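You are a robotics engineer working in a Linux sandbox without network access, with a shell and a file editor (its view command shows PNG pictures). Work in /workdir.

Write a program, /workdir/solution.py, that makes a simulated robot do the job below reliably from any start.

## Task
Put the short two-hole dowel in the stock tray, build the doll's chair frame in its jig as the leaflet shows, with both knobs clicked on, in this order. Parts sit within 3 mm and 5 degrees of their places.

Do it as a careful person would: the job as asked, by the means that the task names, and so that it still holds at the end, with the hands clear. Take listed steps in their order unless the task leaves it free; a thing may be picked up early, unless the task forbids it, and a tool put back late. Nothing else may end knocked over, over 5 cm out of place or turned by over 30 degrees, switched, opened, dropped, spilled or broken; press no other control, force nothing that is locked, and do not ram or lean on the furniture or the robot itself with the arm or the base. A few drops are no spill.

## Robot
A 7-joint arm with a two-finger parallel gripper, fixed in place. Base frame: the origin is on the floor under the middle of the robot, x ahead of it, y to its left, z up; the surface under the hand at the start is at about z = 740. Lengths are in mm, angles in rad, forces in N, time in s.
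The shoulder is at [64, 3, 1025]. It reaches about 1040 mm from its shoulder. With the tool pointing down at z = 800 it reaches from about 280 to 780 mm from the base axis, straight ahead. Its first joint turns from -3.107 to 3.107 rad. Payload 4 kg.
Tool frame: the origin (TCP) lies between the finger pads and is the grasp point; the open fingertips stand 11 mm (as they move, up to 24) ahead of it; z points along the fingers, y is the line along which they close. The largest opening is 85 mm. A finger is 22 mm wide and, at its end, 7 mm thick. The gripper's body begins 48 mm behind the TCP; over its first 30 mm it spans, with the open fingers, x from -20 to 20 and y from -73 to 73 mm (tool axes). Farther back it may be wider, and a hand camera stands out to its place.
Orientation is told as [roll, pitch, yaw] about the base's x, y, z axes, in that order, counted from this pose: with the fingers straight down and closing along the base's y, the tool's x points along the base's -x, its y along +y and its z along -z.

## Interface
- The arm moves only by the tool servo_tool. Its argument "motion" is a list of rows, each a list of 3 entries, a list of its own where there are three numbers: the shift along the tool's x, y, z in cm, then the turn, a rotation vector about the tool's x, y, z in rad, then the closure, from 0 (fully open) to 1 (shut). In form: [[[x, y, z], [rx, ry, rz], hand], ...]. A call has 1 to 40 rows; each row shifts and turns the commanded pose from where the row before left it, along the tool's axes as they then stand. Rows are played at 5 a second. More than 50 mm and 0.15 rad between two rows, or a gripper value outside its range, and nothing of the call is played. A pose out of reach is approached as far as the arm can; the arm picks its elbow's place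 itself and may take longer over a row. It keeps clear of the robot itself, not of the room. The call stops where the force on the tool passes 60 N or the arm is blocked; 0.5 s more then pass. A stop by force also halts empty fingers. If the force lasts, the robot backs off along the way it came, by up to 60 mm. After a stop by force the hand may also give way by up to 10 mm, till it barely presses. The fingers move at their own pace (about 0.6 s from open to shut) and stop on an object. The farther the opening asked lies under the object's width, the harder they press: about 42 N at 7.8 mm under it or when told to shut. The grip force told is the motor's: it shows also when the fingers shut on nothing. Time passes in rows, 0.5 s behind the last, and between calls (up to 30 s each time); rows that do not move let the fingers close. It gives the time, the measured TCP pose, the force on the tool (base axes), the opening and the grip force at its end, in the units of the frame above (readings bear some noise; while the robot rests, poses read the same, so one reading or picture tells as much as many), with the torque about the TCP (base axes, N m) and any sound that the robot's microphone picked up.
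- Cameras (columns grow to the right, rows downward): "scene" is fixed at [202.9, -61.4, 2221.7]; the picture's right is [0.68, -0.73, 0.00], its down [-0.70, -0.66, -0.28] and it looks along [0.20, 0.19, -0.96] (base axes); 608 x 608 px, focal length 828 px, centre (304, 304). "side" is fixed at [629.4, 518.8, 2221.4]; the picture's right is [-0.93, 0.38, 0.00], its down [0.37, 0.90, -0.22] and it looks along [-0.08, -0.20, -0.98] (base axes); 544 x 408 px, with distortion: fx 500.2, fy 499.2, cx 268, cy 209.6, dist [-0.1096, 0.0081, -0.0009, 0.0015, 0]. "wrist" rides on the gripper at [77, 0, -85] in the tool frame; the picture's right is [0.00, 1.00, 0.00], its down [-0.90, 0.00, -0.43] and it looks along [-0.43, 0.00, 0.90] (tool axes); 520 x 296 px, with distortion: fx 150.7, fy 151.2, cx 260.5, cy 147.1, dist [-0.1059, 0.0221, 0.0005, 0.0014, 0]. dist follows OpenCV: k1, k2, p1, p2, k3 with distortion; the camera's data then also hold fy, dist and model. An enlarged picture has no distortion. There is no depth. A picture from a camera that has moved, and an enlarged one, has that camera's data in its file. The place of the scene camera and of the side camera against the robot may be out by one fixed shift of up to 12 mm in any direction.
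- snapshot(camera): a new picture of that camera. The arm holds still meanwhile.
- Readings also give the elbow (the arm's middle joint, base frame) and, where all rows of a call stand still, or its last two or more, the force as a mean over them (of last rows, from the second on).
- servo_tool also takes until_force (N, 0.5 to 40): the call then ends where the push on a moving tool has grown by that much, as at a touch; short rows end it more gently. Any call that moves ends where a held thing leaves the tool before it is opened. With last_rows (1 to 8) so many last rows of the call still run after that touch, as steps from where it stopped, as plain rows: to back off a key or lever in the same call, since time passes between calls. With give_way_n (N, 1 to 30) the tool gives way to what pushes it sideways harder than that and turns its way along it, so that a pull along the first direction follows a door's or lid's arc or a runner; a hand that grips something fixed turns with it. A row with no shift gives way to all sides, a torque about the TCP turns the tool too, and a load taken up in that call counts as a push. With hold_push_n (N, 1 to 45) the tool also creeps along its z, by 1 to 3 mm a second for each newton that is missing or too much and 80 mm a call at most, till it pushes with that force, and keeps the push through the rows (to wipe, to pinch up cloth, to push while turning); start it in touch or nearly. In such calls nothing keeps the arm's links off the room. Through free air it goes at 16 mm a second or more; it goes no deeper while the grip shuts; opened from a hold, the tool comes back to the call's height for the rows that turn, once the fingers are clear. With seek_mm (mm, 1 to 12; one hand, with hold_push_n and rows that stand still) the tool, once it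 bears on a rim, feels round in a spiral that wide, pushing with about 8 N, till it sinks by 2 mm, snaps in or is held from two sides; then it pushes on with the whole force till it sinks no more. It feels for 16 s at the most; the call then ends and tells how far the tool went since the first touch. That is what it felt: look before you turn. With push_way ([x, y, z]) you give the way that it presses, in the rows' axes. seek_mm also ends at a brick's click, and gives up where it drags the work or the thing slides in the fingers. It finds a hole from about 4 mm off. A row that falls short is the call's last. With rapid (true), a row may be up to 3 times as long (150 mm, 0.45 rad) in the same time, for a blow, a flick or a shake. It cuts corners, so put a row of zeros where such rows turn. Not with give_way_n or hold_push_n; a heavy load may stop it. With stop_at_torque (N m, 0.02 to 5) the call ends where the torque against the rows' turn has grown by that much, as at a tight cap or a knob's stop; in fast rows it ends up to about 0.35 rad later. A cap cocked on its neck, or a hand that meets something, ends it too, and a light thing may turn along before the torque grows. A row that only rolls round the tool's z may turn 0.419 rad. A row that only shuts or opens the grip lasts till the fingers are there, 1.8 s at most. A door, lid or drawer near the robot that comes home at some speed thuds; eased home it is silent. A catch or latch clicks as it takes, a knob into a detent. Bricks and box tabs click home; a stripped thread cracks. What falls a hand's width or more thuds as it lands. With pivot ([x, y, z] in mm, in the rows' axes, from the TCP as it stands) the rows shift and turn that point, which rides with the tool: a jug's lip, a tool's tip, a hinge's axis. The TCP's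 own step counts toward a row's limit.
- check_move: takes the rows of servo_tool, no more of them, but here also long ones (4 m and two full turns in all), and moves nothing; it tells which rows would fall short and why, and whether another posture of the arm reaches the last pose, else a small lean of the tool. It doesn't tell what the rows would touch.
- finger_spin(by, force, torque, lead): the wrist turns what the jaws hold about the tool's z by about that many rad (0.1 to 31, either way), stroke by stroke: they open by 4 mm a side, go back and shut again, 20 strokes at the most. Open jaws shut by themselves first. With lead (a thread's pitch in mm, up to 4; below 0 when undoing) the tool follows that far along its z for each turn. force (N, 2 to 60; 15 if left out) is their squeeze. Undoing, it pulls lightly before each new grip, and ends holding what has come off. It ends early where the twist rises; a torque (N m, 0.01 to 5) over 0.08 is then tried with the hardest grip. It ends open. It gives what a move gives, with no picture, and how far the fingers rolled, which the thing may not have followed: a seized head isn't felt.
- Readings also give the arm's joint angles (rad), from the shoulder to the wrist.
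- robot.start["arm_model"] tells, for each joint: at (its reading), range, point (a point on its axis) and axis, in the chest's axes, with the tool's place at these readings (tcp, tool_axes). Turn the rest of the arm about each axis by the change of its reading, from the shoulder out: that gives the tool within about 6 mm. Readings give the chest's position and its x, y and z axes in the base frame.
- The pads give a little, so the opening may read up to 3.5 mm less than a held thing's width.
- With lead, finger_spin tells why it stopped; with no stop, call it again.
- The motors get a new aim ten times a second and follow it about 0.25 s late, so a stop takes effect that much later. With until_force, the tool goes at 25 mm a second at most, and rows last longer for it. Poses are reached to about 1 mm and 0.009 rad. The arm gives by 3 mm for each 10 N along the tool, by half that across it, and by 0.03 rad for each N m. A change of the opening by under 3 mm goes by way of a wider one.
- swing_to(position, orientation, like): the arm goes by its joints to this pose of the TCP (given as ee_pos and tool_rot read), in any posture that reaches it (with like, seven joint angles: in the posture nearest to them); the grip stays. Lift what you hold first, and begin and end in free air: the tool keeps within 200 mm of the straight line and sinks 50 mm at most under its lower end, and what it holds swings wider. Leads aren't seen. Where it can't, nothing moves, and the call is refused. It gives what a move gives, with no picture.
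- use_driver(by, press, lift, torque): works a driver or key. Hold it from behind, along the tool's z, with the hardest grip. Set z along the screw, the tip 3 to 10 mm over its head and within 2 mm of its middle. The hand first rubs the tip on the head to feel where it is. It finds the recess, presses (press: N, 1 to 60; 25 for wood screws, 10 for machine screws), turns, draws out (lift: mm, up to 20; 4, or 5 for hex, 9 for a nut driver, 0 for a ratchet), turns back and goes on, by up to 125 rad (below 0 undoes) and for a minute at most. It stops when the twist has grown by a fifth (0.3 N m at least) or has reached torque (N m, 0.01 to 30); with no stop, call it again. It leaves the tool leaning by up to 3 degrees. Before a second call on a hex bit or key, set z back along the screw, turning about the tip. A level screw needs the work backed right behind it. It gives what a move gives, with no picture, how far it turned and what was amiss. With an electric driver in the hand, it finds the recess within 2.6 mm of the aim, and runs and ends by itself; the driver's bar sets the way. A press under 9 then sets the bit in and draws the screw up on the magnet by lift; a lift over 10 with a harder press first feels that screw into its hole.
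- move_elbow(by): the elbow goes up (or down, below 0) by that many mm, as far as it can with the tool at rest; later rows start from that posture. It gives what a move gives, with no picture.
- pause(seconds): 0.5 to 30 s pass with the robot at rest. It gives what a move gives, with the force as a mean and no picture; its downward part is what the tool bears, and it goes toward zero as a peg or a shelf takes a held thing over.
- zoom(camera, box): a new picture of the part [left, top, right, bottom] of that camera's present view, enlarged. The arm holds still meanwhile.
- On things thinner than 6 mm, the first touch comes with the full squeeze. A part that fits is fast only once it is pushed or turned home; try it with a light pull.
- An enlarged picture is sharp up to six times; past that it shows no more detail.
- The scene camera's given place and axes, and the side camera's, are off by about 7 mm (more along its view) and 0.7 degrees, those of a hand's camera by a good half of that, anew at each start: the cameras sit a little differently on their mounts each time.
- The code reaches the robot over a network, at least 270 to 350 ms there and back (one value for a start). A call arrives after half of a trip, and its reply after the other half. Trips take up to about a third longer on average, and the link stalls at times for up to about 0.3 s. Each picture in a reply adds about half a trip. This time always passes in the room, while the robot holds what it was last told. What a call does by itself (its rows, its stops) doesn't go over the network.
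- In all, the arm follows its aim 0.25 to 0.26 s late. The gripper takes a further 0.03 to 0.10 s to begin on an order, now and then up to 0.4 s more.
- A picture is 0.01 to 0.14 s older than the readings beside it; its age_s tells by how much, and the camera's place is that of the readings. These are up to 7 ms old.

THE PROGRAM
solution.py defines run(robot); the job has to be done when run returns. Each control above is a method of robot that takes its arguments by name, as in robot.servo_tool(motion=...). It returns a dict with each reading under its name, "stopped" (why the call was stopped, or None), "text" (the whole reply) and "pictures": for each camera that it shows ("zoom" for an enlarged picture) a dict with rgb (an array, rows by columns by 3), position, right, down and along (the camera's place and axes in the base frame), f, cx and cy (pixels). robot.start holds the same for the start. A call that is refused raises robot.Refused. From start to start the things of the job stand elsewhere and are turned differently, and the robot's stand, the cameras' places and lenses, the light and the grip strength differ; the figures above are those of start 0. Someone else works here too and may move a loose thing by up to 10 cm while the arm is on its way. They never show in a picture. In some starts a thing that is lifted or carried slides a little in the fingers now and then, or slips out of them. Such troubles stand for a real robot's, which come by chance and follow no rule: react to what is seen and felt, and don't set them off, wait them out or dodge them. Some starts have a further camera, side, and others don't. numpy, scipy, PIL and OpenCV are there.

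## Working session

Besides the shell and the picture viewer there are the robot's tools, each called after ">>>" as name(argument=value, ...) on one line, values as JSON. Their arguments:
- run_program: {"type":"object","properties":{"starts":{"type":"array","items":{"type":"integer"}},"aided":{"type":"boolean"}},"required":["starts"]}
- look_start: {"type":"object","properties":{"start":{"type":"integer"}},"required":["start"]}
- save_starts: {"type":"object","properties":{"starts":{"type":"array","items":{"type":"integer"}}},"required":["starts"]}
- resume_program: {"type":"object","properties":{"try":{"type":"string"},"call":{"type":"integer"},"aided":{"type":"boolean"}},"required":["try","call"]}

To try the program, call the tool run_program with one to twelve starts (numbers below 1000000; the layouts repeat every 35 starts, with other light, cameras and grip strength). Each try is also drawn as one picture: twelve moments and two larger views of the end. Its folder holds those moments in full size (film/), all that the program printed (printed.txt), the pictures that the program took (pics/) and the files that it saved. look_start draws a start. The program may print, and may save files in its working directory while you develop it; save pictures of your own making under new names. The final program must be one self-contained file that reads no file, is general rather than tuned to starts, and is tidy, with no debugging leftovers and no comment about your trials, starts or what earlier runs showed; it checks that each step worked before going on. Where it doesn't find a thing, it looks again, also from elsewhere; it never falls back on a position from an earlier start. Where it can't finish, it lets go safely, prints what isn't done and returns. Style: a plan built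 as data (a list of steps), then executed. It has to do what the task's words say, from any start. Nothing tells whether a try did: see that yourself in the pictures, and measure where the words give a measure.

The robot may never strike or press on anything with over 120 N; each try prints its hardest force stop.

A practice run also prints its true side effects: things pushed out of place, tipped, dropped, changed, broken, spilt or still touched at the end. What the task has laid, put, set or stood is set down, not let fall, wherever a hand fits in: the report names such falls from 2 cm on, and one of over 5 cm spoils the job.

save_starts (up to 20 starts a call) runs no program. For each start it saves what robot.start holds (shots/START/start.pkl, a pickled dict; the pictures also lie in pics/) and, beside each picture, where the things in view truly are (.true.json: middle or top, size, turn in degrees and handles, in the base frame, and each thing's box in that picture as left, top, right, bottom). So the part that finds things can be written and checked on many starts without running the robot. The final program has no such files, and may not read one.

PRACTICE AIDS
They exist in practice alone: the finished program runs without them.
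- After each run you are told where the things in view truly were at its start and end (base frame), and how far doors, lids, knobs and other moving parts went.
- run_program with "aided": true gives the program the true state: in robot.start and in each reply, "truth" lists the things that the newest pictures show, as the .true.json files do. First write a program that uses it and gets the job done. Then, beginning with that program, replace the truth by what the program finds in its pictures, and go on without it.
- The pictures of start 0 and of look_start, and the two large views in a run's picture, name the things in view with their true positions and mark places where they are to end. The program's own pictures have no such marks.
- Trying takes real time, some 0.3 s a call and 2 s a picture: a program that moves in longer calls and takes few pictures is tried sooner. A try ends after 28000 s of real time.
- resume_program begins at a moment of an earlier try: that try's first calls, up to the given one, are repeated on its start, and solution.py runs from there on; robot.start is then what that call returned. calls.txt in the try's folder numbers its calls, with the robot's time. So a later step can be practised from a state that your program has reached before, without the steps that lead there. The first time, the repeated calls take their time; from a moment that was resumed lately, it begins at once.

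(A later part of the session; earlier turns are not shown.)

```bash
cd /workdir && cat src/20_room.py src/30_arm.py src/40_shapes.py
```

```text
# ---------------------------------------------------------------- solids and the hand's shape

@dataclass
class Block:
    """A convex solid: the points on the inner side of all its planes."""
    normals: np.ndarray
    offsets: np.ndarray

    @classmethod
    def box(cls, pose, low, high):
        normals = np.vstack([pose.R.T, -pose.R.T])
        return cls(normals, normals @ pose.p + np.concatenate([high, np.negative(low)]))

    def cut(self, point, normal):
        return Block(np.vstack([self.normals, normal]), np.append(self.offsets, point @ normal))

    def distance(self, points):
        return (points @ self.normals.T - self.offsets).max(-1)


@dataclass
class Drum:
    """A cylinder about the pose's z axis."""
    pose: Pose
    radius: float
    low: float
    high: float

    def distance(self, points):
        x, y, z = np.moveaxis(self.pose.local(points), -1, 0)
        side, end = np.hypot(x, y) - self.radius, np.maximum(z - self.high, self.low - z)
        return np.where((side > 0) & (end > 0), np.hypot(side, end), np.maximum(side, end))


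def half_space(point, outward):
    return Block(np.array([outward]), np.array([point @ outward]))


MAX_OPENING = 85.0


def fingertip(opening):
    """How far the fingertips stand ahead of the TCP."""
    return 24 - 57 * (1 - np.sqrt(1 - ((opening / 2 - 6.7) / 57) ** 2))


def finger_boxes(opening):
    """Pad, finger and knuckle of both fingers, as pairs of corners in tool axes."""
    y, tip = opening / 2, fingertip(opening)
    boxes = [((-11, y, tip - 38), (11, y + 7, tip)),
             ((-8, y + 7, tip - 40), (8, y + 14, tip - 7)),
             ((-18, y + 1.5, tip - 56), (18, y + 31, tip - 39))]
    return boxes + [((a[0], -b[1], a[2]), (b[0], -a[1], b[2])) for a, b in boxes]


def box_skin(low, high, spacing, radius):
    ticks = [np.linspace(a, b, int(np.ceil((b - a) / spacing)) + 1) for a, b in zip(low, high)]
    points = np.array(list(product(*ticks)))
    points = points[(np.isclose(points, low) | np.isclose(points, high)).any(1)]
    return np.column_stack([points, np.full(len(points), radius)])


HAND_BODY = np.vstack([
    box_skin((-19, -38, -103), (19, 38, -48), 13, 3),
    box_skin((-56, -17, -122), (-33, 17, -83), 12, 3),
    box_skin((64, -15, -117), (100, 15, -82), 12, 3),
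    box_skin((36, -45, -167), (78, 45, -137), 15, 4),
    [(50, 0, -110, 12), (0, 0, -122, 43), (0, 0, -150, 44), (0, 0, -180, 44), (0, 0, -215, 48),
     (0, 0, -250, 58), (0, 0, -280, 68), (0, 0, -310, 72)]])


def hand_skin(opening):
    """Balls (x, y, z, radius) that outline the hand in tool axes."""
    knuckle, crank = np.array([opening / 2 + 25, fingertip(opening) - 48]), np.array([63, -80])
    links = [(x, side * y, z, 8) for y, z in np.linspace(knuckle, crank, 6)
             for x in (-8, 8) for side in (-1, 1)]
    return np.vstack([box_skin(low, high, 11, 0) for low, high in finger_boxes(opening)]
                     + [links, HAND_BODY])


def clearance(p, R, skin, solids):
    """For each pose (p, R), the least distance between the skin and the solids."""
    points = p[:, None] + skin[:, :3] @ R.transpose(0, 2, 1)
    reach = (length(skin[:, :3]) + skin[:, 3]).max() + 60
    least = np.full(len(p), 60.0)
    for solid in solids:
        near = solid.distance(p) < reach
        if near.any():
            least[near] = np.minimum(least[near], (solid.distance(points[near]) - skin[:, 3]).min(1))
    return least


# ---------------------------------------------------------------- moving the arm

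DOWNWARD = np.diag([-1.0, 1.0, -1.0])
SWIVELS = (0.0, 0.5, -0.5, 1.0, -1.0)
JOINT_SLACK = 0.16
JOINT_WEIGHTS = np.array([1.5, 1.5, 1.0, 1.0, 0.6, 0.8, 0.5])
LINK_RADIUS = 65.0
TRAVEL_MARGIN = 22.0
EFFORT = 0.25  # the cost of one rad of weighted joint travel


class Arm:
    """The robot's motions, and the postures that make them possible."""

    def __init__(self, robot):
        self.robot = robot
        self.kin = Kinematics(robot.start)
        self.closure = 0.0
        self.sounds = []
        self._note(robot.start)
        self._take_aim()

    def _note(self, reply):
        self.reply = reply
        self.pose = Pose(np.array(reply["ee_pos"]),
                         Rotation.from_euler("xyz", reply["tool_rot"]).as_matrix() @ DOWNWARD)
        self.q = np.array(reply["joint angles"])
        self.opening = reply["grip_width"]
        self.sounds.append(str(reply.get("heard", "")))
        return reply

    def _take_aim(self, afresh=True):
        """Estimates the commanded pose, which the tool reaches only roughly, as a mean of readings."""
        self.readings = 1 if afresh else self.readings + 1
        self.aim = self.pose if afresh else self.aim.towards(self.pose, 1 / self.readings)

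    @property
    def force(self):
        return np.array(self.reply.get("mean force", self.reply["ft_force"]))

    def _path(self, goals, step, arc=0.1):
        """Rows that lead in straight lines through the goals, by step mm and arc rad at most."""
        rows = []
        for start, goal in zip([self.aim, *goals], goals):
            swing = rotvec_of(start.R.T @ goal.R)
            count = int(np.ceil(max(1, length(goal.p - start.p) / step, length(swing) / arc)))
            shift = (goal.p - start.p) / count / 10
            rows += [[(shift @ start.R @ turn(swing * i / count)).tolist(), (swing / count).tolist(), self.closure]
                     for i in range(count)]
        return rows

    def _still(self, count):
        return [[[0, 0, 0], [0, 0, 0], self.closure]] * count

    def servo(self, rows, **options):
        """Plays the rows, and tells why they were stopped, if they were."""
        for first in range(0, len(rows), 40):
            try:
                self._note(self.robot.servo_tool(motion=rows[first:first + 40], **options))
            except self.robot.Refused as why:
                raise Trouble("a move was refused: %s" % why)
            if self.reply["stopped"]:
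                self._take_aim()
                return self.reply["stopped"]
            for shift, swing, _ in rows[first:first + 40]:
                self.aim = self.aim @ Pose(10 * np.array(shift), turn(swing))
        return None

    def rest(self, rows=3):
        return self.servo(self._still(rows))

    def grip(self, opening):
        self.closure = float(np.clip(1 - opening / MAX_OPENING, 0, 1))
        return self.servo(self._still(2))

    def move(self, *goals, step=30.0):
        """Straight lines through free air."""
        if self.servo(self._path(goals, step) + self._still(2)):
            raise Trouble("a move was stopped: %s" % self.reply["stopped"])
        if length(self.pose.p - goals[-1].p) > 6:
            self._take_aim()
            raise Trouble("a move fell short")
        self._take_aim(afresh=False)

    def rock(self, point, axis, angle):
        """Swings the tool to and fro about an axis through the point, less and less."""
        swings = [self.aim.swung(point, share * angle * axis) for share in (1, -1, 0.5, -0.25, 0)]
        self.servo(self._path(swings, 30, 0.03))

    def feel(self, goal, force, step):
        """Moves towards the goal until the push has grown by force; tells whether it touched."""
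        return bool(self.servo(self._path([goal], step), until_force=force))

    def postures(self, p, R):
        """For each path (a row of places p and axes R): its smoothest postures on either side of the wrist.

        Returns the path's index, the postures along it and a cost, for all that the arm can follow.
        """
        found = []
        for flip in (1, -1):
            q = np.array([self.kin.inverse(p.reshape(-1, 3), R.reshape(-1, 3, 3), swivel, flip)
                          for swivel in SWIVELS]).reshape(len(SWIVELS), *p.shape[:2], 7)
            slack = self.kin.slack(q).min(-1)
            jump = np.nan_to_num(np.abs(np.diff(q, axis=2)), nan=9).max((2, 3), initial=0)
            cost = 3 * np.maximum(0, 0.6 - slack) + 0.6 * np.abs(SWIVELS)[:, None]
            cost[(slack < JOINT_SLACK) | (jump > 0.9)] = np.inf
            found += [(index, q[best, index], cost[best, index])
                      for index, best in enumerate(cost.argmin(0)) if np.isfinite(cost[best, index])]
        return found

    def effort(self, q, since=None):
        return length((q - (self.q if since is None else since)) * JOINT_WEIGHTS)

    def forearm_room(self, q, solids):
        """In each of the postures, the forearm's clearance from the solids and the hand's from the robot."""
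        p, R, elbow = self.kin.forward(q)
        wrist = p + R @ self.kin.wrist_in_tool
        forearm = np.linspace(wrist, elbow, 5, axis=1)
        links = np.min([solid.distance(forearm).min(1) for solid in solids], axis=0) - LINK_RADIUS
        body = np.min(length(np.linspace(p, wrist, 4, axis=1)[..., :2] - self.kin.shoulder[:2]), axis=1) - 150
        return np.minimum(links, body)

    def room(self, q, skin, solids):
        """The clearance of hand, load and forearm in each of the postures."""
        p, R, _ = self.kin.forward(q)
        return np.minimum(clearance(p, R, skin, solids), self.forearm_room(q, solids))

    def _sweep(self, a, b):
        ends = self.kin.forward(np.array([a, b]))[0]
        count = int(max(length(ends[1] - ends[0]) / 25, np.abs(b - a).max() / 0.08)) + 3
        return np.linspace(a, b, count)

    def route(self, goal, skin, solids):
        """Postures that lead to the goal posture, raised at the shoulder as far as the room needs."""
        ends = self.room(np.array([self.q, goal]), skin, solids)
        shoulder = np.eye(7)[1]

        def clear(a, b, margin):
            return self.room(self._sweep(a, b), skin, solids).min() >= min(TRAVEL_MARGIN, margin)

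        lifts = sorted(product((0, 0.12, 0.25, 0.4, 0.6), repeat=2),
                       key=lambda pair: sum(pair) + 0.3 * np.count_nonzero(pair))
        for margin in (TRAVEL_MARGIN, 10):
            for up, down in lifts:
                a, b = self.q - up * shoulder * np.sign(self.q[1]), goal - down * shoulder
                least = min([margin] + [room - 2 for room, lift in zip(ends, (up, down)) if not lift])
                if (least >= 8 and clear(a, b, least) and clear(self.q, a, min(margin, ends[0] - 2))
                        and clear(b, goal, min(margin, ends[1] - 2))):
                    return [q for q, used in ((a, up), (b, down), (goal, True)) if used]
        return None

    def swing(self, route, goal):
        """Follows a route to the goal pose in hops short enough to stay near it; False if one is refused."""
        pending = list(route)
        while pending:
            p, R, _ = self.kin.forward(self._sweep(self.q, pending[0]))
            off_line = length(p - np.linspace(p[0], p[-1], len(p))).max()
            if off_line > 150 or p[:, 2].min() < min(p[0, 2], p[-1, 2]) - 35:
                pending.insert(0, (self.q + pending[0]) / 2)
                continue
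            q = pending.pop(0)
            hop = Pose(p[-1], R[-1]) if pending else goal
            try:
                self._note(self.robot.swing_to(
                    position=hop.p.tolist(), like=q.tolist(),
                    orientation=Rotation.from_matrix(hop.R @ DOWNWARD).as_euler("xyz").tolist()))
            except self.robot.Refused:
                return False
            self._take_aim()
            if self.reply["stopped"]:
                raise Trouble("a swing was stopped: %s" % self.reply["stopped"])
        return True


# ---------------------------------------------------------------- what the things look like

TABLE_Z = 740.0
TABLE_DEPTH = (660.0, 740.0)
SOCKET_X = 88.0
OUTER_HOLE_X = 119.0
JIG_HALF, JIG_HEIGHT = (124.8, 35.0), 26.0
SOCKET_FLOOR = 6.0
RAIL_RADIUS, RAIL_HALF = 12.5, 140.0
ROD_RADIUS, ROD_HALF, ROD_FOOT = 6.0, 101.0, 26.0
BORE_RADIUS = 6.6
KNOB_RADIUS, KNOB_BORE = 11.0, 12.0
RACK_TOP = 12.0
TRAY_HALF, TRAY_HEIGHT, TRAY_FLOOR, TRAY_WALL = (165.0, 40.0), 30.0, 5.0, 7.0
CIRCLE = np.linspace(0, 2 * np.pi, 48, endpoint=False)


@dataclass(eq=False)
class Shape:
    """A thing in its own axes. Round things have their axis along z."""
    name: str
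    colour: str
    hulls: list  # convex pieces, each as its corner points
    marks: list = field(default_factory=list)  # (closed curve, the way it faces, +1 if bright inside)
    radius: float = 0.0
    half: float = 0.0


def ring(radius, z, x=0.0, y=0.0):
    return np.column_stack([x + radius * np.cos(CIRCLE), y + radius * np.sin(CIRCLE), np.full(len(CIRCLE), z)])


def turned(radius, low, high, bevel=0.0):
    return np.vstack([ring(radius - bevel, low), ring(radius, low + bevel),
                      ring(radius, high - bevel), ring(radius - bevel, high)])


def corners(low, high):
    return np.array(list(product(*zip(low, high))), float)


def rounded(low, high, radius):
    ball = np.array([way for way in product((-1, 0, 1), repeat=3) if any(way)])
    return (corners(np.add(low, radius), np.subtract(high, radius))[:, None] + radius * unit(ball)).reshape(-1, 3)


def bore_mouths(half, radius=BORE_RADIUS):
    return [(ring(radius, side * half), side * UP, -1) for side in (1, -1)]


def cross_holes(places):
    """The mouths of holes drilled along x through a rail."""
    y, z = BORE_RADIUS * np.cos(CIRCLE), BORE_RADIUS * np.sin(CIRCLE)
    return [(np.column_stack([side * np.sqrt(RAIL_RADIUS ** 2 - y * y), y, z + end * place]),
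             np.array([side, 0, 0]), -1) for place in places for end in (1, -1) for side in (1, -1)]


def bead(name, colour):
    barrel = np.vstack([ring(13 - 3.9 * z * z, 11 * z) for z in np.linspace(-1, 1, 11)])
    return Shape(name, colour, [barrel], bore_mouths(11), 13, 11)


BAR = Shape("rail or dowel", "pale", [turned(RAIL_RADIUS, -RAIL_HALF, RAIL_HALF, 1)], [], RAIL_RADIUS, RAIL_HALF)
RAIL = replace(BAR, name="rail", marks=cross_holes([SOCKET_X, OUTER_HOLE_X]))
DOWEL = replace(BAR, name="dowel", marks=cross_holes([SOCKET_X]))
ROD = Shape("rod", "pale", [turned(KNOB_RADIUS, -ROD_HALF, ROD_FOOT - ROD_HALF, 1.5),
                            turned(ROD_RADIUS, ROD_FOOT - ROD_HALF, ROD_HALF, 1.5)], [], ROD_RADIUS, ROD_HALF)
ROD_TIP = Shape("rod's tip", "pale", [turned(ROD_RADIUS, 2 * ROD_HALF - 35, 2 * ROD_HALF, 1.5)])
ORANGE_BEAD, GREEN_BEAD = bead("orange bead", "orange"), bead("green bead", "green")
SLEEVE = Shape("sleeve", "pale", [turned(12, -34, 34, 0.5)], bore_mouths(34, 6.8), 12, 34)
KNOB = Shape("knob", "pale", [turned(KNOB_RADIUS, -12, 12, 0.8)], bore_mouths(12)[1:], KNOB_RADIUS, 12)
JIG = Shape("jig", "brown", [corners((-JIG_HALF[0], -JIG_HALF[1], 0), (*JIG_HALF, JIG_HEIGHT))],
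            [(ring(11.25, JIG_HEIGHT, x), UP, -1) for x in (-SOCKET_X, SOCKET_X)]
            + [(ring(4.2, JIG_HEIGHT, x, y), UP, 1) for x in (-50, 50) for y in (-22, 22)])
TRAY = Shape("tray", "teal", [rounded((-TRAY_HALF[0], -TRAY_HALF[1], 0), (*TRAY_HALF, TRAY_HEIGHT), 4)])
RACK = Shape("rack", "ochre", [corners((x - 7, -124, 0), (x + 7, 124, 17)) for x in (-55, 55)]
             + [corners((-48, -6, 0), (48, 6, 6))])
LEAFLET = Shape("leaflet", "pale", [np.array([(x, y, z) for x in (-210, 210)
                                              for y, z in ((0, 0), (153, 265), (193, 0))], float)])


@dataclass(eq=False)
class Thing:
    shape: Shape
    pose: Pose
    fixed: bool = False  # built in, or put away

    def solids(self):
        if self.shape.radius:
            return [Drum(self.pose, length(hull[:, :2]).max(), hull[:, 2].min(), hull[:, 2].max())
                    for hull in self.shape.hulls]
        if self.shape is TRAY:
            x, y = TRAY_HALF
            return [Block.box(self.pose, low, high) for low, high in (
                ((-x, -y, 0), (x, y, TRAY_FLOOR)),
                ((-x, -y, 0), (x, TRAY_WALL - y, TRAY_HEIGHT)), ((-x, y - TRAY_WALL, 0), (x, y, TRAY_HEIGHT)),
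                ((-x, -y, 0), (TRAY_WALL - x, y, TRAY_HEIGHT)), ((x - TRAY_WALL, -y, 0), (x, y, TRAY_HEIGHT)))]
        blocks = [Block.box(self.pose, hull.min(0), hull.max(0)) for hull in self.shape.hulls]
        if self.shape is LEAFLET:
            return [blocks[0].cut(self.pose.p, self.pose.R @ unit([0, -265, 153]))]
        return blocks

    def distance(self, points):
        return np.min([solid.distance(points) for solid in self.solids()], axis=0)

    def skin(self):
        """Balls (x, y, z, radius) that fill a round thing."""
        return np.array([(*self.pose.place((0, 0, z)), drum.radius + 1) for drum in self.solids()
                         for z in np.arange(drum.low + drum.radius, drum.high, drum.radius).clip(
                             max=drum.high - 0.8 * drum.radius)])
```

```bash
cd /workdir && cat src/50_vision.py
```

```text
# ---------------------------------------------------------------- pictures

def ramp(value, zero, one):
    return np.clip((value - zero) / (one - zero), 0, 1)


class View:
    """An undistorted picture, the camera's pose (right, down, along) and what the hand hides."""

    def __init__(self, picture, tool, opening, mount):
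        self.rgb, self.tool, self.opening = picture["rgb"], tool, opening
        self.f, self.centre = picture["f"], np.array([picture["cx"], picture["cy"]]) - 0.5
        self.light = cv2.GaussianBlur(self.rgb.astype(np.float32) + 8, (0, 0), 0.6)
        self.colours = {}
        self.mount_camera(mount)

    def mount_camera(self, mount):
        self.camera = self.tool @ mount
        hulls = [corners(*box) for box in finger_boxes(self.opening) + [((-20, -73, -100), (20, 73, -51))]]
        hulls += [np.vstack([hulls[knuckle], corners((-14, 20 * side, -60), (14, 73 * side, -52))])
                  for knuckle, side in ((2, 1), (5, -1))]
        self.hidden = self.cover([self.tool.place(hull) for hull in hulls], 1.0)

    def project(self, points):
        local = self.camera.local(points)
        return self.f * local[..., :2] / np.maximum(local[..., 2:], 1) + self.centre

    def depth(self, points):
        return self.camera.local(points)[..., 2]

    def cover(self, hulls, margin):
        """The pixels that these convex solids cover, widened by the margin in mm."""
        mask = np.zeros(self.rgb.shape[:2], np.uint8)
        for hull in hulls:
            depth = self.depth(hull)
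            if depth.max() > 15:
                outline = cv2.convexHull(self.project(hull[depth > 15]).clip(-4000, 4000).round().astype(np.int32))
                cv2.fillConvexPoly(mask, outline, 1)
                cv2.polylines(mask, [outline], True, 1, int(min(1 + 2 * margin * self.f / depth.max(), 60)))
        return mask

    def read(self, image, pixels, outside=0.0):
        grid = np.asarray(pixels, np.float32).clip(-9, 9999).reshape(-1, pixels.shape[-2], 2)
        values = cv2.remap(image, grid, None, cv2.INTER_LINEAR, borderValue=(outside,) * 4)
        return values.reshape(pixels.shape[:-1] + image.shape[2:])

    def sees(self, pixels, hidden):
        return self.read(np.float32(hidden), pixels, outside=1.0) < 0.01

    def learn_colours(self, table_points, hidden):
        """Sorts the pixels by how their colour differs from the table's."""
        pixels = self.project(table_points)
        logs = np.log(self.light - 4)
        samples = self.read(logs, pixels)[self.sees(pixels, hidden)]
        if len(samples) < 30:
            raise Trouble("the table is not in the picture")
        brightness = samples.mean(1)
        relative = logs - np.median(samples[brightness < np.percentile(brightness, 25) + 0.3], axis=0)
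        red, green, blue = np.moveaxis(relative, -1, 0)
        warm, yellow, light = red - green, green - blue, relative.max(-1)
        self.colours = {
            "dark": ramp(light, 0.5, 0.3) * ramp(np.hypot(warm, yellow), 0.24, 0.16),
            "pale": ramp(light, 0.3, 0.6) * ramp(warm, 0.27, 0.19) * ramp(warm, -0.2, -0.1) * ramp(yellow, 0.42, 0.3),
            "brown": ramp(warm, 0.14, 0.2) * ramp(warm, 0.55, 0.45) * ramp(yellow - warm, 0.12, 0.04),
            "ochre": ramp(yellow, 0.18, 0.26) * ramp(warm, 0.05, 0.12) * ramp(yellow - warm, 0, 0.06),
            "orange": ramp(warm, 0.3, 0.45) * ramp(yellow, 0.15, 0.3),
            "green": ramp(warm, 0, -0.12) * ramp(yellow, 0.1, 0.22),
            "teal": ramp(warm, -0.2, -0.35) * ramp(yellow, 0.2, 0.1)}


# ---------------------------------------------------------------- measuring: fitting outlines to edges

def along_polygon(points, pixels, count):
    """Evenly spread points of a closed polygon, with its outward normals in the picture."""
    sides = np.roll(pixels, -1, 0) - pixels
    sizes = np.maximum(length(sides), 1e-6)
    run = np.append(0, np.cumsum(sizes))
    count = int(np.clip(run[-1] / 3, 16, count))
    wanted = (np.arange(count) + 0.5) / count * run[-1]
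    index = np.searchsorted(run, wanted) - 1
    share = ((wanted - run[index]) / sizes[index])[:, None]
    area = np.sum(pixels[:, 0] * sides[:, 1] - pixels[:, 1] * sides[:, 0])
    normals = np.sign(area) * sides[index, ::-1] * [1, -1] / sizes[index, None]
    return points[index], np.roll(points, -1, 0)[index], share, normals


def outline(view, shape, pose):
    """Points of the shape's visible edges in its own axes, their normals and their polarity."""
    def picture_of(curve):
        return view.project(pose.place(curve)).astype(np.float32)

    def sampled(curve, polarity, count):
        a, b, share, normals = along_polygon(curve, picture_of(curve), count)
        weight = share * view.depth(pose.place(a))[:, None]
        points = a + (b - a) * weight / (weight + (1 - share) * view.depth(pose.place(b))[:, None])
        return np.column_stack([points, normals, np.full(len(points), polarity)])

    def inside(samples, curves, margin):
        return np.array([any(cv2.pointPolygonTest(polygon, tuple(pixel), True) >= margin for polygon in curves)
                         for pixel in picture_of(samples[:, :3])])

    hulls = [hull[view.depth(pose.place(hull)) > 15] for hull in shape.hulls]
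    rims = [hull[cv2.convexHull(picture_of(hull), returnPoints=False)[:, 0]] for hull in hulls if len(hull) > 3]
    found = [np.zeros((0, 6))]
    for rim in rims:
        samples = sampled(rim, 0, 240)
        found.append(samples[~inside(samples, [picture_of(other) for other in rims if other is not rim], -1)])
    eye = pose.local(view.camera.p)
    marks = [(curve, unit(eye - curve.mean(0)) @ facing, polarity) for curve, facing, polarity in shape.marks
             if view.depth(pose.place(curve)).min() > 15]
    near = [picture_of(curve) for curve, facing, _ in marks if facing > 0.45]
    for curve, facing, polarity in marks:
        if facing > 0.45:
            found.append(sampled(curve, polarity, 60))
        elif facing < -0.85 and near:  # a bore's far mouth shows through the near one
            samples = sampled(curve, 0, 60)
            found.append(samples[inside(samples, near, 4)])
    found = np.vstack(found)
    return found[:, :3], found[:, 3:5], found[:, 5]


def edges(view, shape, pose, reach, hidden):
    """The outline's points and normals, and the nearest edges: place, distinctness, +1 if bright inside."""
    points, normals, polarity = outline(view, shape, pose)
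    if not len(points):
        return points, normals, normals, polarity, polarity
    pixels = view.project(pose.place(points))
    span = max(2.0, reach * view.f / np.median(view.depth(pose.place(points))))
    offsets = np.arange(-np.ceil(2 * span) - 2, np.ceil(2 * span) + 3) / 2
    scans = pixels[:, None] + offsets[:, None] * normals[:, None]
    free = view.sees(scans, hidden)
    if shape in (TRAY, RACK):
        tones = view.read(3 * view.colours[shape.colour], scans)[..., None]
    else:
        tones = view.read(view.light, scans, outside=128.0)
        tones /= 2 * np.sqrt(tones.mean((1, 2), keepdims=True))
        tones += 1.5 * (tones - tones.mean(2, keepdims=True))  # differences of hue count for more
    change = tones[:, 2:] - tones[:, :-2]
    strength = length(change) * (free[:, 2:] & free[:, :-2])
    darkens = change.sum(-1) < 0
    strength *= np.where(polarity[:, None] == 0, np.where(darkens, 1, 0.6), darkens == (polarity[:, None] > 0))
    before, here, after = strength[:, :-2], strength[:, 1:-1], strength[:, 2:]
    score = here * (here >= before) * (here > after) * np.exp(-0.5 * (offsets[2:-2] / span) ** 2)
    pick = np.arange(len(points)), score.argmax(1)
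    bend = np.minimum(before[pick] + after[pick] - 2 * here[pick], -1e-6)
    shift = offsets[2:-2][pick[1]] + 0.25 * ((before[pick] - after[pick]) / bend).clip(-1, 1)
    middle = len(offsets) // 2
    seen = free[:, middle - 3:middle + 4].all(1)
    return (points[seen], normals[seen], (pixels + shift[:, None] * normals)[seen],
            ramp(score[pick], 0.3, 1.2)[seen], np.where(darkens[:, 1:-1][pick], 1.0, -1.0)[seen])


@dataclass
class Fit:
    pose: Pose
    support: float  # the share of the visible outline that lies on edges
    count: int


def fit(views, shape, pose, spread, reach=6.0, axes=np.eye(3), hidden=None):
    """Moves the shape until its outline lies on the pictures' edges.

    spread: how far it may be expected to shift along and turn about the columns of axes.
    What is bright may also look swollen in each view, by a fraction of a pixel.
    """
    hidden = hidden or [view.hidden for view in views]
    swells = [np.hypot(0.5, 0.2 * view.f / length(pose.p - view.camera.p)) for view in views]
    spread = np.append(np.maximum(spread, 1e-5), swells)
    moved = np.zeros(len(spread))
    for window in np.geomspace(reach, min(reach, 0.7), 6):
        found = [edges(view, shape, pose, window, mask) for view, mask in zip(views, hidden)]
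        if sum(len(points) for points, *_ in found) < 10:
            return Fit(pose, 0.0, 0)
        for _ in range(3):
            rows, misses, weights, agree = [], [], [], []
            for number, (view, (points, normals, targets, distinct, bright)) in enumerate(zip(views, found)):
                world = pose.place(points)
                local = view.camera.local(world)
                scale = view.f / local[:, 2]
                push = np.column_stack([normals, -np.sum(normals * local[:, :2], 1) / local[:, 2]])
                push = scale[:, None] * push @ view.camera.R.T
                swell = bright[:, None] * np.eye(len(views))[number]
                miss = np.sum(normals * (targets - view.project(world)), 1) - swell @ moved[6:]
                tolerance = np.maximum(0.35 * window * scale, 0.8)
                rows.append(np.hstack([push @ axes, np.cross(world - pose.p, push) @ axes, swell]))
                misses.append(miss)
                weights.append(distinct / (1 + (miss / tolerance) ** 2) ** 2 / (2 * tolerance) ** 2)
                agree.append((distinct > 0.3) & (np.abs(miss) < np.maximum(0.7 * scale, 1.3)))
            rows, misses, weights = np.vstack(rows), np.concatenate(misses), np.concatenate(weights)
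            step = np.linalg.solve(rows.T * weights @ rows + np.diag(spread ** -2),
                                   rows.T * weights @ misses - moved / spread ** 2)
            moved += step
            pose = Pose(pose.p + axes @ step[:3], turn(axes @ step[3:6]) @ pose.R)
    agree = np.concatenate(agree)
    return Fit(pose, agree.mean(), len(agree))


# ---------------------------------------------------------------- finding: searching maps of the table

@dataclass
class Table:
    pose: Pose  # its middle, with x to the right and y away from the robot
    half: np.ndarray

    def grid(self, height, cell):
        x, y = np.meshgrid(*(np.arange(-h, h, cell) for h in self.half))
        return self.pose.place(np.stack([x, y, np.full(x.shape, height)], -1))

    def around(self, point, half):
        return Table(Pose(np.append(point[:2], self.pose.p[2]), self.pose.R), np.array([half, half], float))

    def walls(self):
        """Whatever stands at the table's sides and back, taken as walls."""
        return [half_space(self.pose.place(side * (*self.half, 0)), -self.pose.R @ side)
                for side in np.array([(1, 0, 0), (-1, 0, 0), (0, 1, 0)])]


def colour_map(views, hidden, colour, grid, unseen):
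    """How much of the colour the views show at each grid point."""
    total, count = np.zeros(grid.shape[:2]), np.zeros(grid.shape[:2])
    for view, mask in zip(views, hidden):
        pixels = view.project(grid)
        weight = view.sees(pixels, mask) * unit(view.camera.p - grid)[..., 2] ** 2
        total += weight * view.read(view.colours[colour], pixels)
        count += weight
    return np.float32((total + 1e-6 * unseen) / (count + 1e-6))


def rims(view, grid):
    """Where the table's dark surface ends, going right, back, left and forward from the grid's middle."""
    pixels, band = view.project(grid), 3
    picture = view.read(np.dstack([np.log(view.light), view.colours["dark"]]), pixels)
    seen = view.sees(pixels, view.hidden)
    for quarter in range(4):
        part, known = (np.rot90(image, quarter)[:, len(grid) // 2:] for image in (picture, seen))
        inner, outer = part[:, :-band], part[:, band:]
        step = ramp(length(outer[..., :3] - inner[..., :3]), 0.2, 0.5) * known[:, :-band] * known[:, band:]
        dark_beyond = ndimage.uniform_filter1d(part[..., 3] * known, 16, axis=1, origin=-8)[:, band:]
        yield step * inner[..., 3] * (1 - 0.8 * dark_beyond)


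def find_table(views, near, base):
    """The table's top, by the long straight rims round a point on it."""
    cell = 5.0

    def rectangle(azimuth):
        area = Table(Pose(near, frame_on(UP, level(azimuth))), np.array([900.001, 900.001]))
        grid = area.grid(0, cell)
        profiles = np.max([list(rims(view, grid)) for view in views], axis=0).sum(1)
        profiles[:, :12] = 0
        runs = (np.arange(profiles.shape[1]) + 1.5) * cell
        depths = runs[:, None] + runs
        pairs = (np.sqrt(profiles[1][:, None] + 3) * np.sqrt(profiles[3] + 3)
                 * (depths > TABLE_DEPTH[0]) * (depths < TABLE_DEPTH[1]))
        back, front = runs[list(np.unravel_index(pairs.argmax(), pairs.shape))]
        right, left = runs[profiles[::2].argmax(1)]
        middle = area.pose.place(((right - left) / 2, (back - front) / 2, 0))
        size = np.array([right + left, back + front])
        return profiles[::2].max(1).sum() + 2 * pairs.max(), Table(Pose(middle, area.pose.R), size / 2)

    azimuth = azimuth_of(near - base) - np.pi / 2
    for offsets in (np.arange(-45, 46, 3), np.arange(-2, 2.1, 0.5)):
        azimuth = max(azimuth + offsets * DEG, key=lambda a: rectangle(a)[0])
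    return rectangle(azimuth)[1]


def find_leaflet(views, table):
    """The leaflet, by its foot: a straight rim of its width, dark in front and pale behind."""
    cell = 4.0
    grid, hidden = table.grid(0, cell), [view.hidden for view in views]
    pale = colour_map(views, hidden, "pale", grid, 0.0)
    window = Table(Pose(np.zeros(3), table.pose.R), np.array([260.001, 260.001])).grid(0, cell)
    options = []
    for azimuth in azimuth_of(table.pose.R[:, 0]) + np.arange(-30, 31, 2) * DEG:
        x, y, _ = np.moveaxis(standing(azimuth).local(window), -1, 0)
        board = (np.abs(x) < 210) & (y > 0) & (y < 30)
        border = (np.abs(x) < 240) & (y > -16) & (y < 12) & ~board
        score = cv2.filter2D(pale, -1, np.float32(board / board.sum() - border / border.sum()))
        options.append((score.max(), standing(azimuth).shifted(grid.reshape(-1, 3)[score.argmax()])))
    score, pose = max(options, key=lambda option: option[0])
    return pose if score > 0.4 else None


def find_holes(views, hidden, pose):
    """Tells a rail from the dowel by its holes; returns the shape and its pose with x along them."""
    rolls = np.arange(0, 360, 4) * DEG
    places = np.array([SOCKET_X, -SOCKET_X, OUTER_HOLE_X, -OUTER_HOLE_X])
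    spots = np.array([(0, 0), (0.33, 0), (-0.33, 0), (0, 4), (0, -4), (0, 13), (0, -13)])
    angle, z = np.broadcast_arrays(rolls[:, None, None] + spots[:, 0], places[:, None] + spots[:, 1])
    normals = np.stack([np.cos(angle), np.sin(angle), 0 * z], -1)
    points = pose.place(RAIL_RADIUS * normals + z[..., None] * UP)
    total, count = np.zeros(z.shape[:2]), np.zeros(z.shape[:2])
    for view, mask in zip(views, hidden):
        pixels = view.project(points)
        facing = np.sum(unit(view.camera.p - points) * (normals @ pose.R.T), -1)[..., 0]
        weight = view.sees(pixels, mask).all(-1) * ramp(facing, 0.35, 0.7) * view.f / length(view.camera.p - pose.p)
        tones = view.read(view.light[..., 0], pixels) + 1
        total += weight * (1 - tones[..., :5].mean(-1) / tones[..., 5:].min(-1)).clip(0)
        count += weight
    total, count = (sums.reshape(2, -1, 2, 2).sum((0, 3)) for sums in (total, count))
    inner, outer = (total / (count + 0.1)).T
    best = ndimage.uniform_filter1d(inner + outer, 3, mode="wrap").argmax()
    if inner[best] < 0.2:
        return BAR, pose
    return RAIL if outer[best] > 0.4 * inner[best] else DOWEL, Pose(pose.p, pose.R @ turn(rolls[best] * UP))


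def lying(azimuth, height):
    """A round thing's pose above a table point, lying along the azimuth with its x axis up."""
    return Pose(height * UP, frame_on(level(azimuth), UP))


def standing(azimuth=0.0, height=0.0):
    return Pose(height * UP, frame_on(UP, level(azimuth)))


def search(views, hidden, table, shape, stances, heights, count):
    """The best places for the shape in any of the stances, judged by level cuts through it."""
    extent = length(np.vstack(shape.hulls)).max()
    cell = 2.0 if extent < 50 else 3.0 if shape.radius else 4.0
    maps = [colour_map(views, hidden, shape.colour, table.grid(height, cell), 0.3) - 0.3 for height in heights]
    size = int((extent + 12) / cell)
    window = Table(Pose(np.zeros(3), table.pose.R), np.array([size * cell] * 2) + 1e-3)
    best, which = np.full(maps[0].shape, -1.0), np.zeros(maps[0].shape, int)
    for number, stance in enumerate(stances):
        cuts = []
        for height, amount in zip(heights, maps):
            inside = ndimage.binary_fill_holes(Thing(shape, stance).distance(window.grid(height, cell)) <= 0)
            gap = ndimage.distance_transform_edt(~inside) * cell
            border = (gap > 3) & (gap < 9)
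            kernel = np.float32(inside / inside.sum() - 0.8 * border / border.sum())
            cuts.append(cv2.filter2D(amount, -1, kernel, borderType=cv2.BORDER_CONSTANT))
        score = (np.min(cuts, axis=0) + np.mean(cuts, axis=0)) / 2
        which[score > best] = number
        best = np.maximum(best, score)
    peaks = np.argwhere((best == ndimage.maximum_filter(best, 15)) & (best > 0.15))
    peaks = peaks[np.argsort(-best[tuple(peaks.T)])][:count]
    places = table.grid(0, cell)
    return [(best[y, x], stances[which[y, x]].shifted(places[y, x])) for y, x in peaks]


def resting_ways(shape):
    """Groups of stances in which the shape may be found, each with the heights to cut it at."""
    half_turn = np.arange(0, 180, 3) * DEG
    if shape in (JIG, TRAY, RACK):
        return [([standing(azimuth) for azimuth in half_turn], [shape.hulls[0][:, 2].max() - 5])]
    if shape.half > 100:
        azimuths = np.arange(0, 360, 3) * DEG if shape is ROD else half_turn
        return [([lying(azimuth, height) for azimuth in azimuths], [height])
                for height in (max(shape.radius, 9), RACK_TOP + shape.radius)]
    ways = [([standing(0, shape.half)], shape.half * np.array([0.5, 1.5]))]
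    if shape is SLEEVE:
        ways.append(([lying(azimuth, shape.radius) for azimuth in half_turn[::4]], [shape.radius]))
    return ways


def refit(views, hidden, shape, pose, reach, rise=None):
    """Fits a resting thing that may be off by about reach, and by about rise in height."""
    rise = reach / 2 if rise is None else rise
    if shape.radius and abs(pose.axis[2]) < 0.9:
        yaw = 0.1 if shape.half > 100 else 0.3
        spread = (rise, reach, reach, yaw, rise / shape.half, 0.2)
        return fit(views, shape, pose, np.array(spread), reach, frame_on(pose.axis, UP), hidden)
    spread = (reach, reach, rise, 0, 0, 0) if shape.radius else (reach, reach, 0, 0, 0, 0.05)
    return fit(views, shape, pose, np.array(spread), reach, np.eye(3), hidden)


def fit_held(views, shape, pose):
    """Fits a thing between the pads. It is taken to have slid or swung only if that fits clearly better."""
    axes = frame_on(pose.axis, -np.cross(views[0].tool.R[:, 1], pose.axis))
    steady = fit(views, shape, pose, np.array([0.4, 0.3, 0.6, 0.003, 0.006, 0.08]), 1.5, axes)
    if steady.support > 0.93:
        return steady
    starts = [Pose(pose.p + slide * pose.axis + sag * axes[:, 0], turn(swing * axes[:, 1]) @ pose.R)
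              for slide, sag, swing in [(0, 0, 0), (0, 5, 0), (0, -5, 0), (0, 0, 0.12), (0, 0, -0.12)]
              + [(slide, 0, 0) for slide in (5, -5, 11, -11, 18, -18)]]
    loose = np.array([2.5, 0.3, 4, 0.003, 0.06, 0.15])
    moved = max((fit(views, shape, start, loose, 4, axes) for start in starts),
                key=lambda found: found.count * (found.support - 0.4))
    return moved if moved.support > steady.support + 0.06 else steady


def colour_share(views, hidden, shape, pose):
    """How much of the shape's visible silhouette has its colour, and that silhouette's area in mm2."""
    amount = seen = 0.0
    for view, mask in zip(views, hidden):
        inside = view.cover([pose.place(hull) for hull in shape.hulls], 0) > mask
        scale = (view.depth(pose.p) / view.f) ** 2
        amount += view.colours[shape.colour][inside].sum() * scale
        seen += inside.sum() * scale
    return amount / max(seen, 1), seen


def rides_along(before, after, points, hidden):
    """Whether what lay at these points has kept its place in the picture rather than on the table."""
    here, there = before.project(points), after.project(points)
    seen = before.sees(here, hidden) & after.sees(there, hidden)
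    riding, resting = (np.abs(after.read(after.light, pixels) - before.read(before.light, here))[seen].sum()
                       for pixels in (here, there))
    return riding < resting


def alternatives(shape, pose):
    """The poses that a rough one may stand for: long parts slid along, short ones tumbled."""
    if shape.half > 100:
        return [pose.shifted(slide * pose.axis) for slide in (0, -12, 12)]
    if not 0 < shape.half < 20:
        return [pose]
    azimuths = np.arange(0, 360 if shape is KNOB else 180, 30) * DEG
    foot = pose.p - shape.half * UP
    return ([pose] + [lying(azimuth, shape.radius).shifted(foot) for azimuth in azimuths]
            + [pose @ END_FOR_END] * (shape is KNOB))


def at_rest(views, hidden, table, shape, pose):
    """The pose made exact in height and lean, if it is nearly that of a thing on the table or the rack."""
    if not shape.radius:
        return pose
    upright = abs(pose.axis[2]) > 0.9
    rests = [shape.half] if upright else [RACK_TOP + shape.radius] + [shape.radius] * (shape is not ROD)
    for height in table.pose.p[2] + np.array(rests):
        if abs(pose.p[2] - height) + (0 if upright else abs(pose.axis[2]) * shape.half) < 3.5:
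            axis = UP * pose.axis if upright else pose.axis * (1 - UP)
            exact = Pose(np.append(pose.p[:2], height), frame_on(axis, pose.R[:, 0]))
            return refit(views, hidden, shape, exact, 3, rise=0).pose
    return pose


def locate(views, hidden, table, area, shape):
    """The pose of the best match for the shape in an area of the table, or None."""
    top = table.grid(0, 10).reshape(-1, 3)
    elsewhere = [mask | (1 - view.cover([top], 0)) for view, mask in zip(views, hidden)]
    best, least = None, 1.2
    for stances, heights in resting_ways(shape):
        for score, rough in search(views, elsewhere, area, shape, stances, heights, 3 if shape.radius else 1):
            if score + 1 <= least and shape is not RACK:
                break
            if shape is JIG:
                return rough if score > 0.3 else None
            if shape is RACK:
                return refit(views, hidden, shape, rough, 6).pose
            matches = [refit(views, hidden, shape, refit(views, hidden, shape, pose, 9).pose, 4)
                       for pose in alternatives(shape, rough)]
            match = max(matches, key=lambda option: option.count * (option.support - 0.6))
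            if (score + match.support > least and match.count > 14 and match.support > 0.6
                    and colour_share(views, hidden, shape, match.pose)[0] > 0.4):
                best, least = match.pose, score + match.support
    return best and at_rest(views, hidden, table, shape, best)
```

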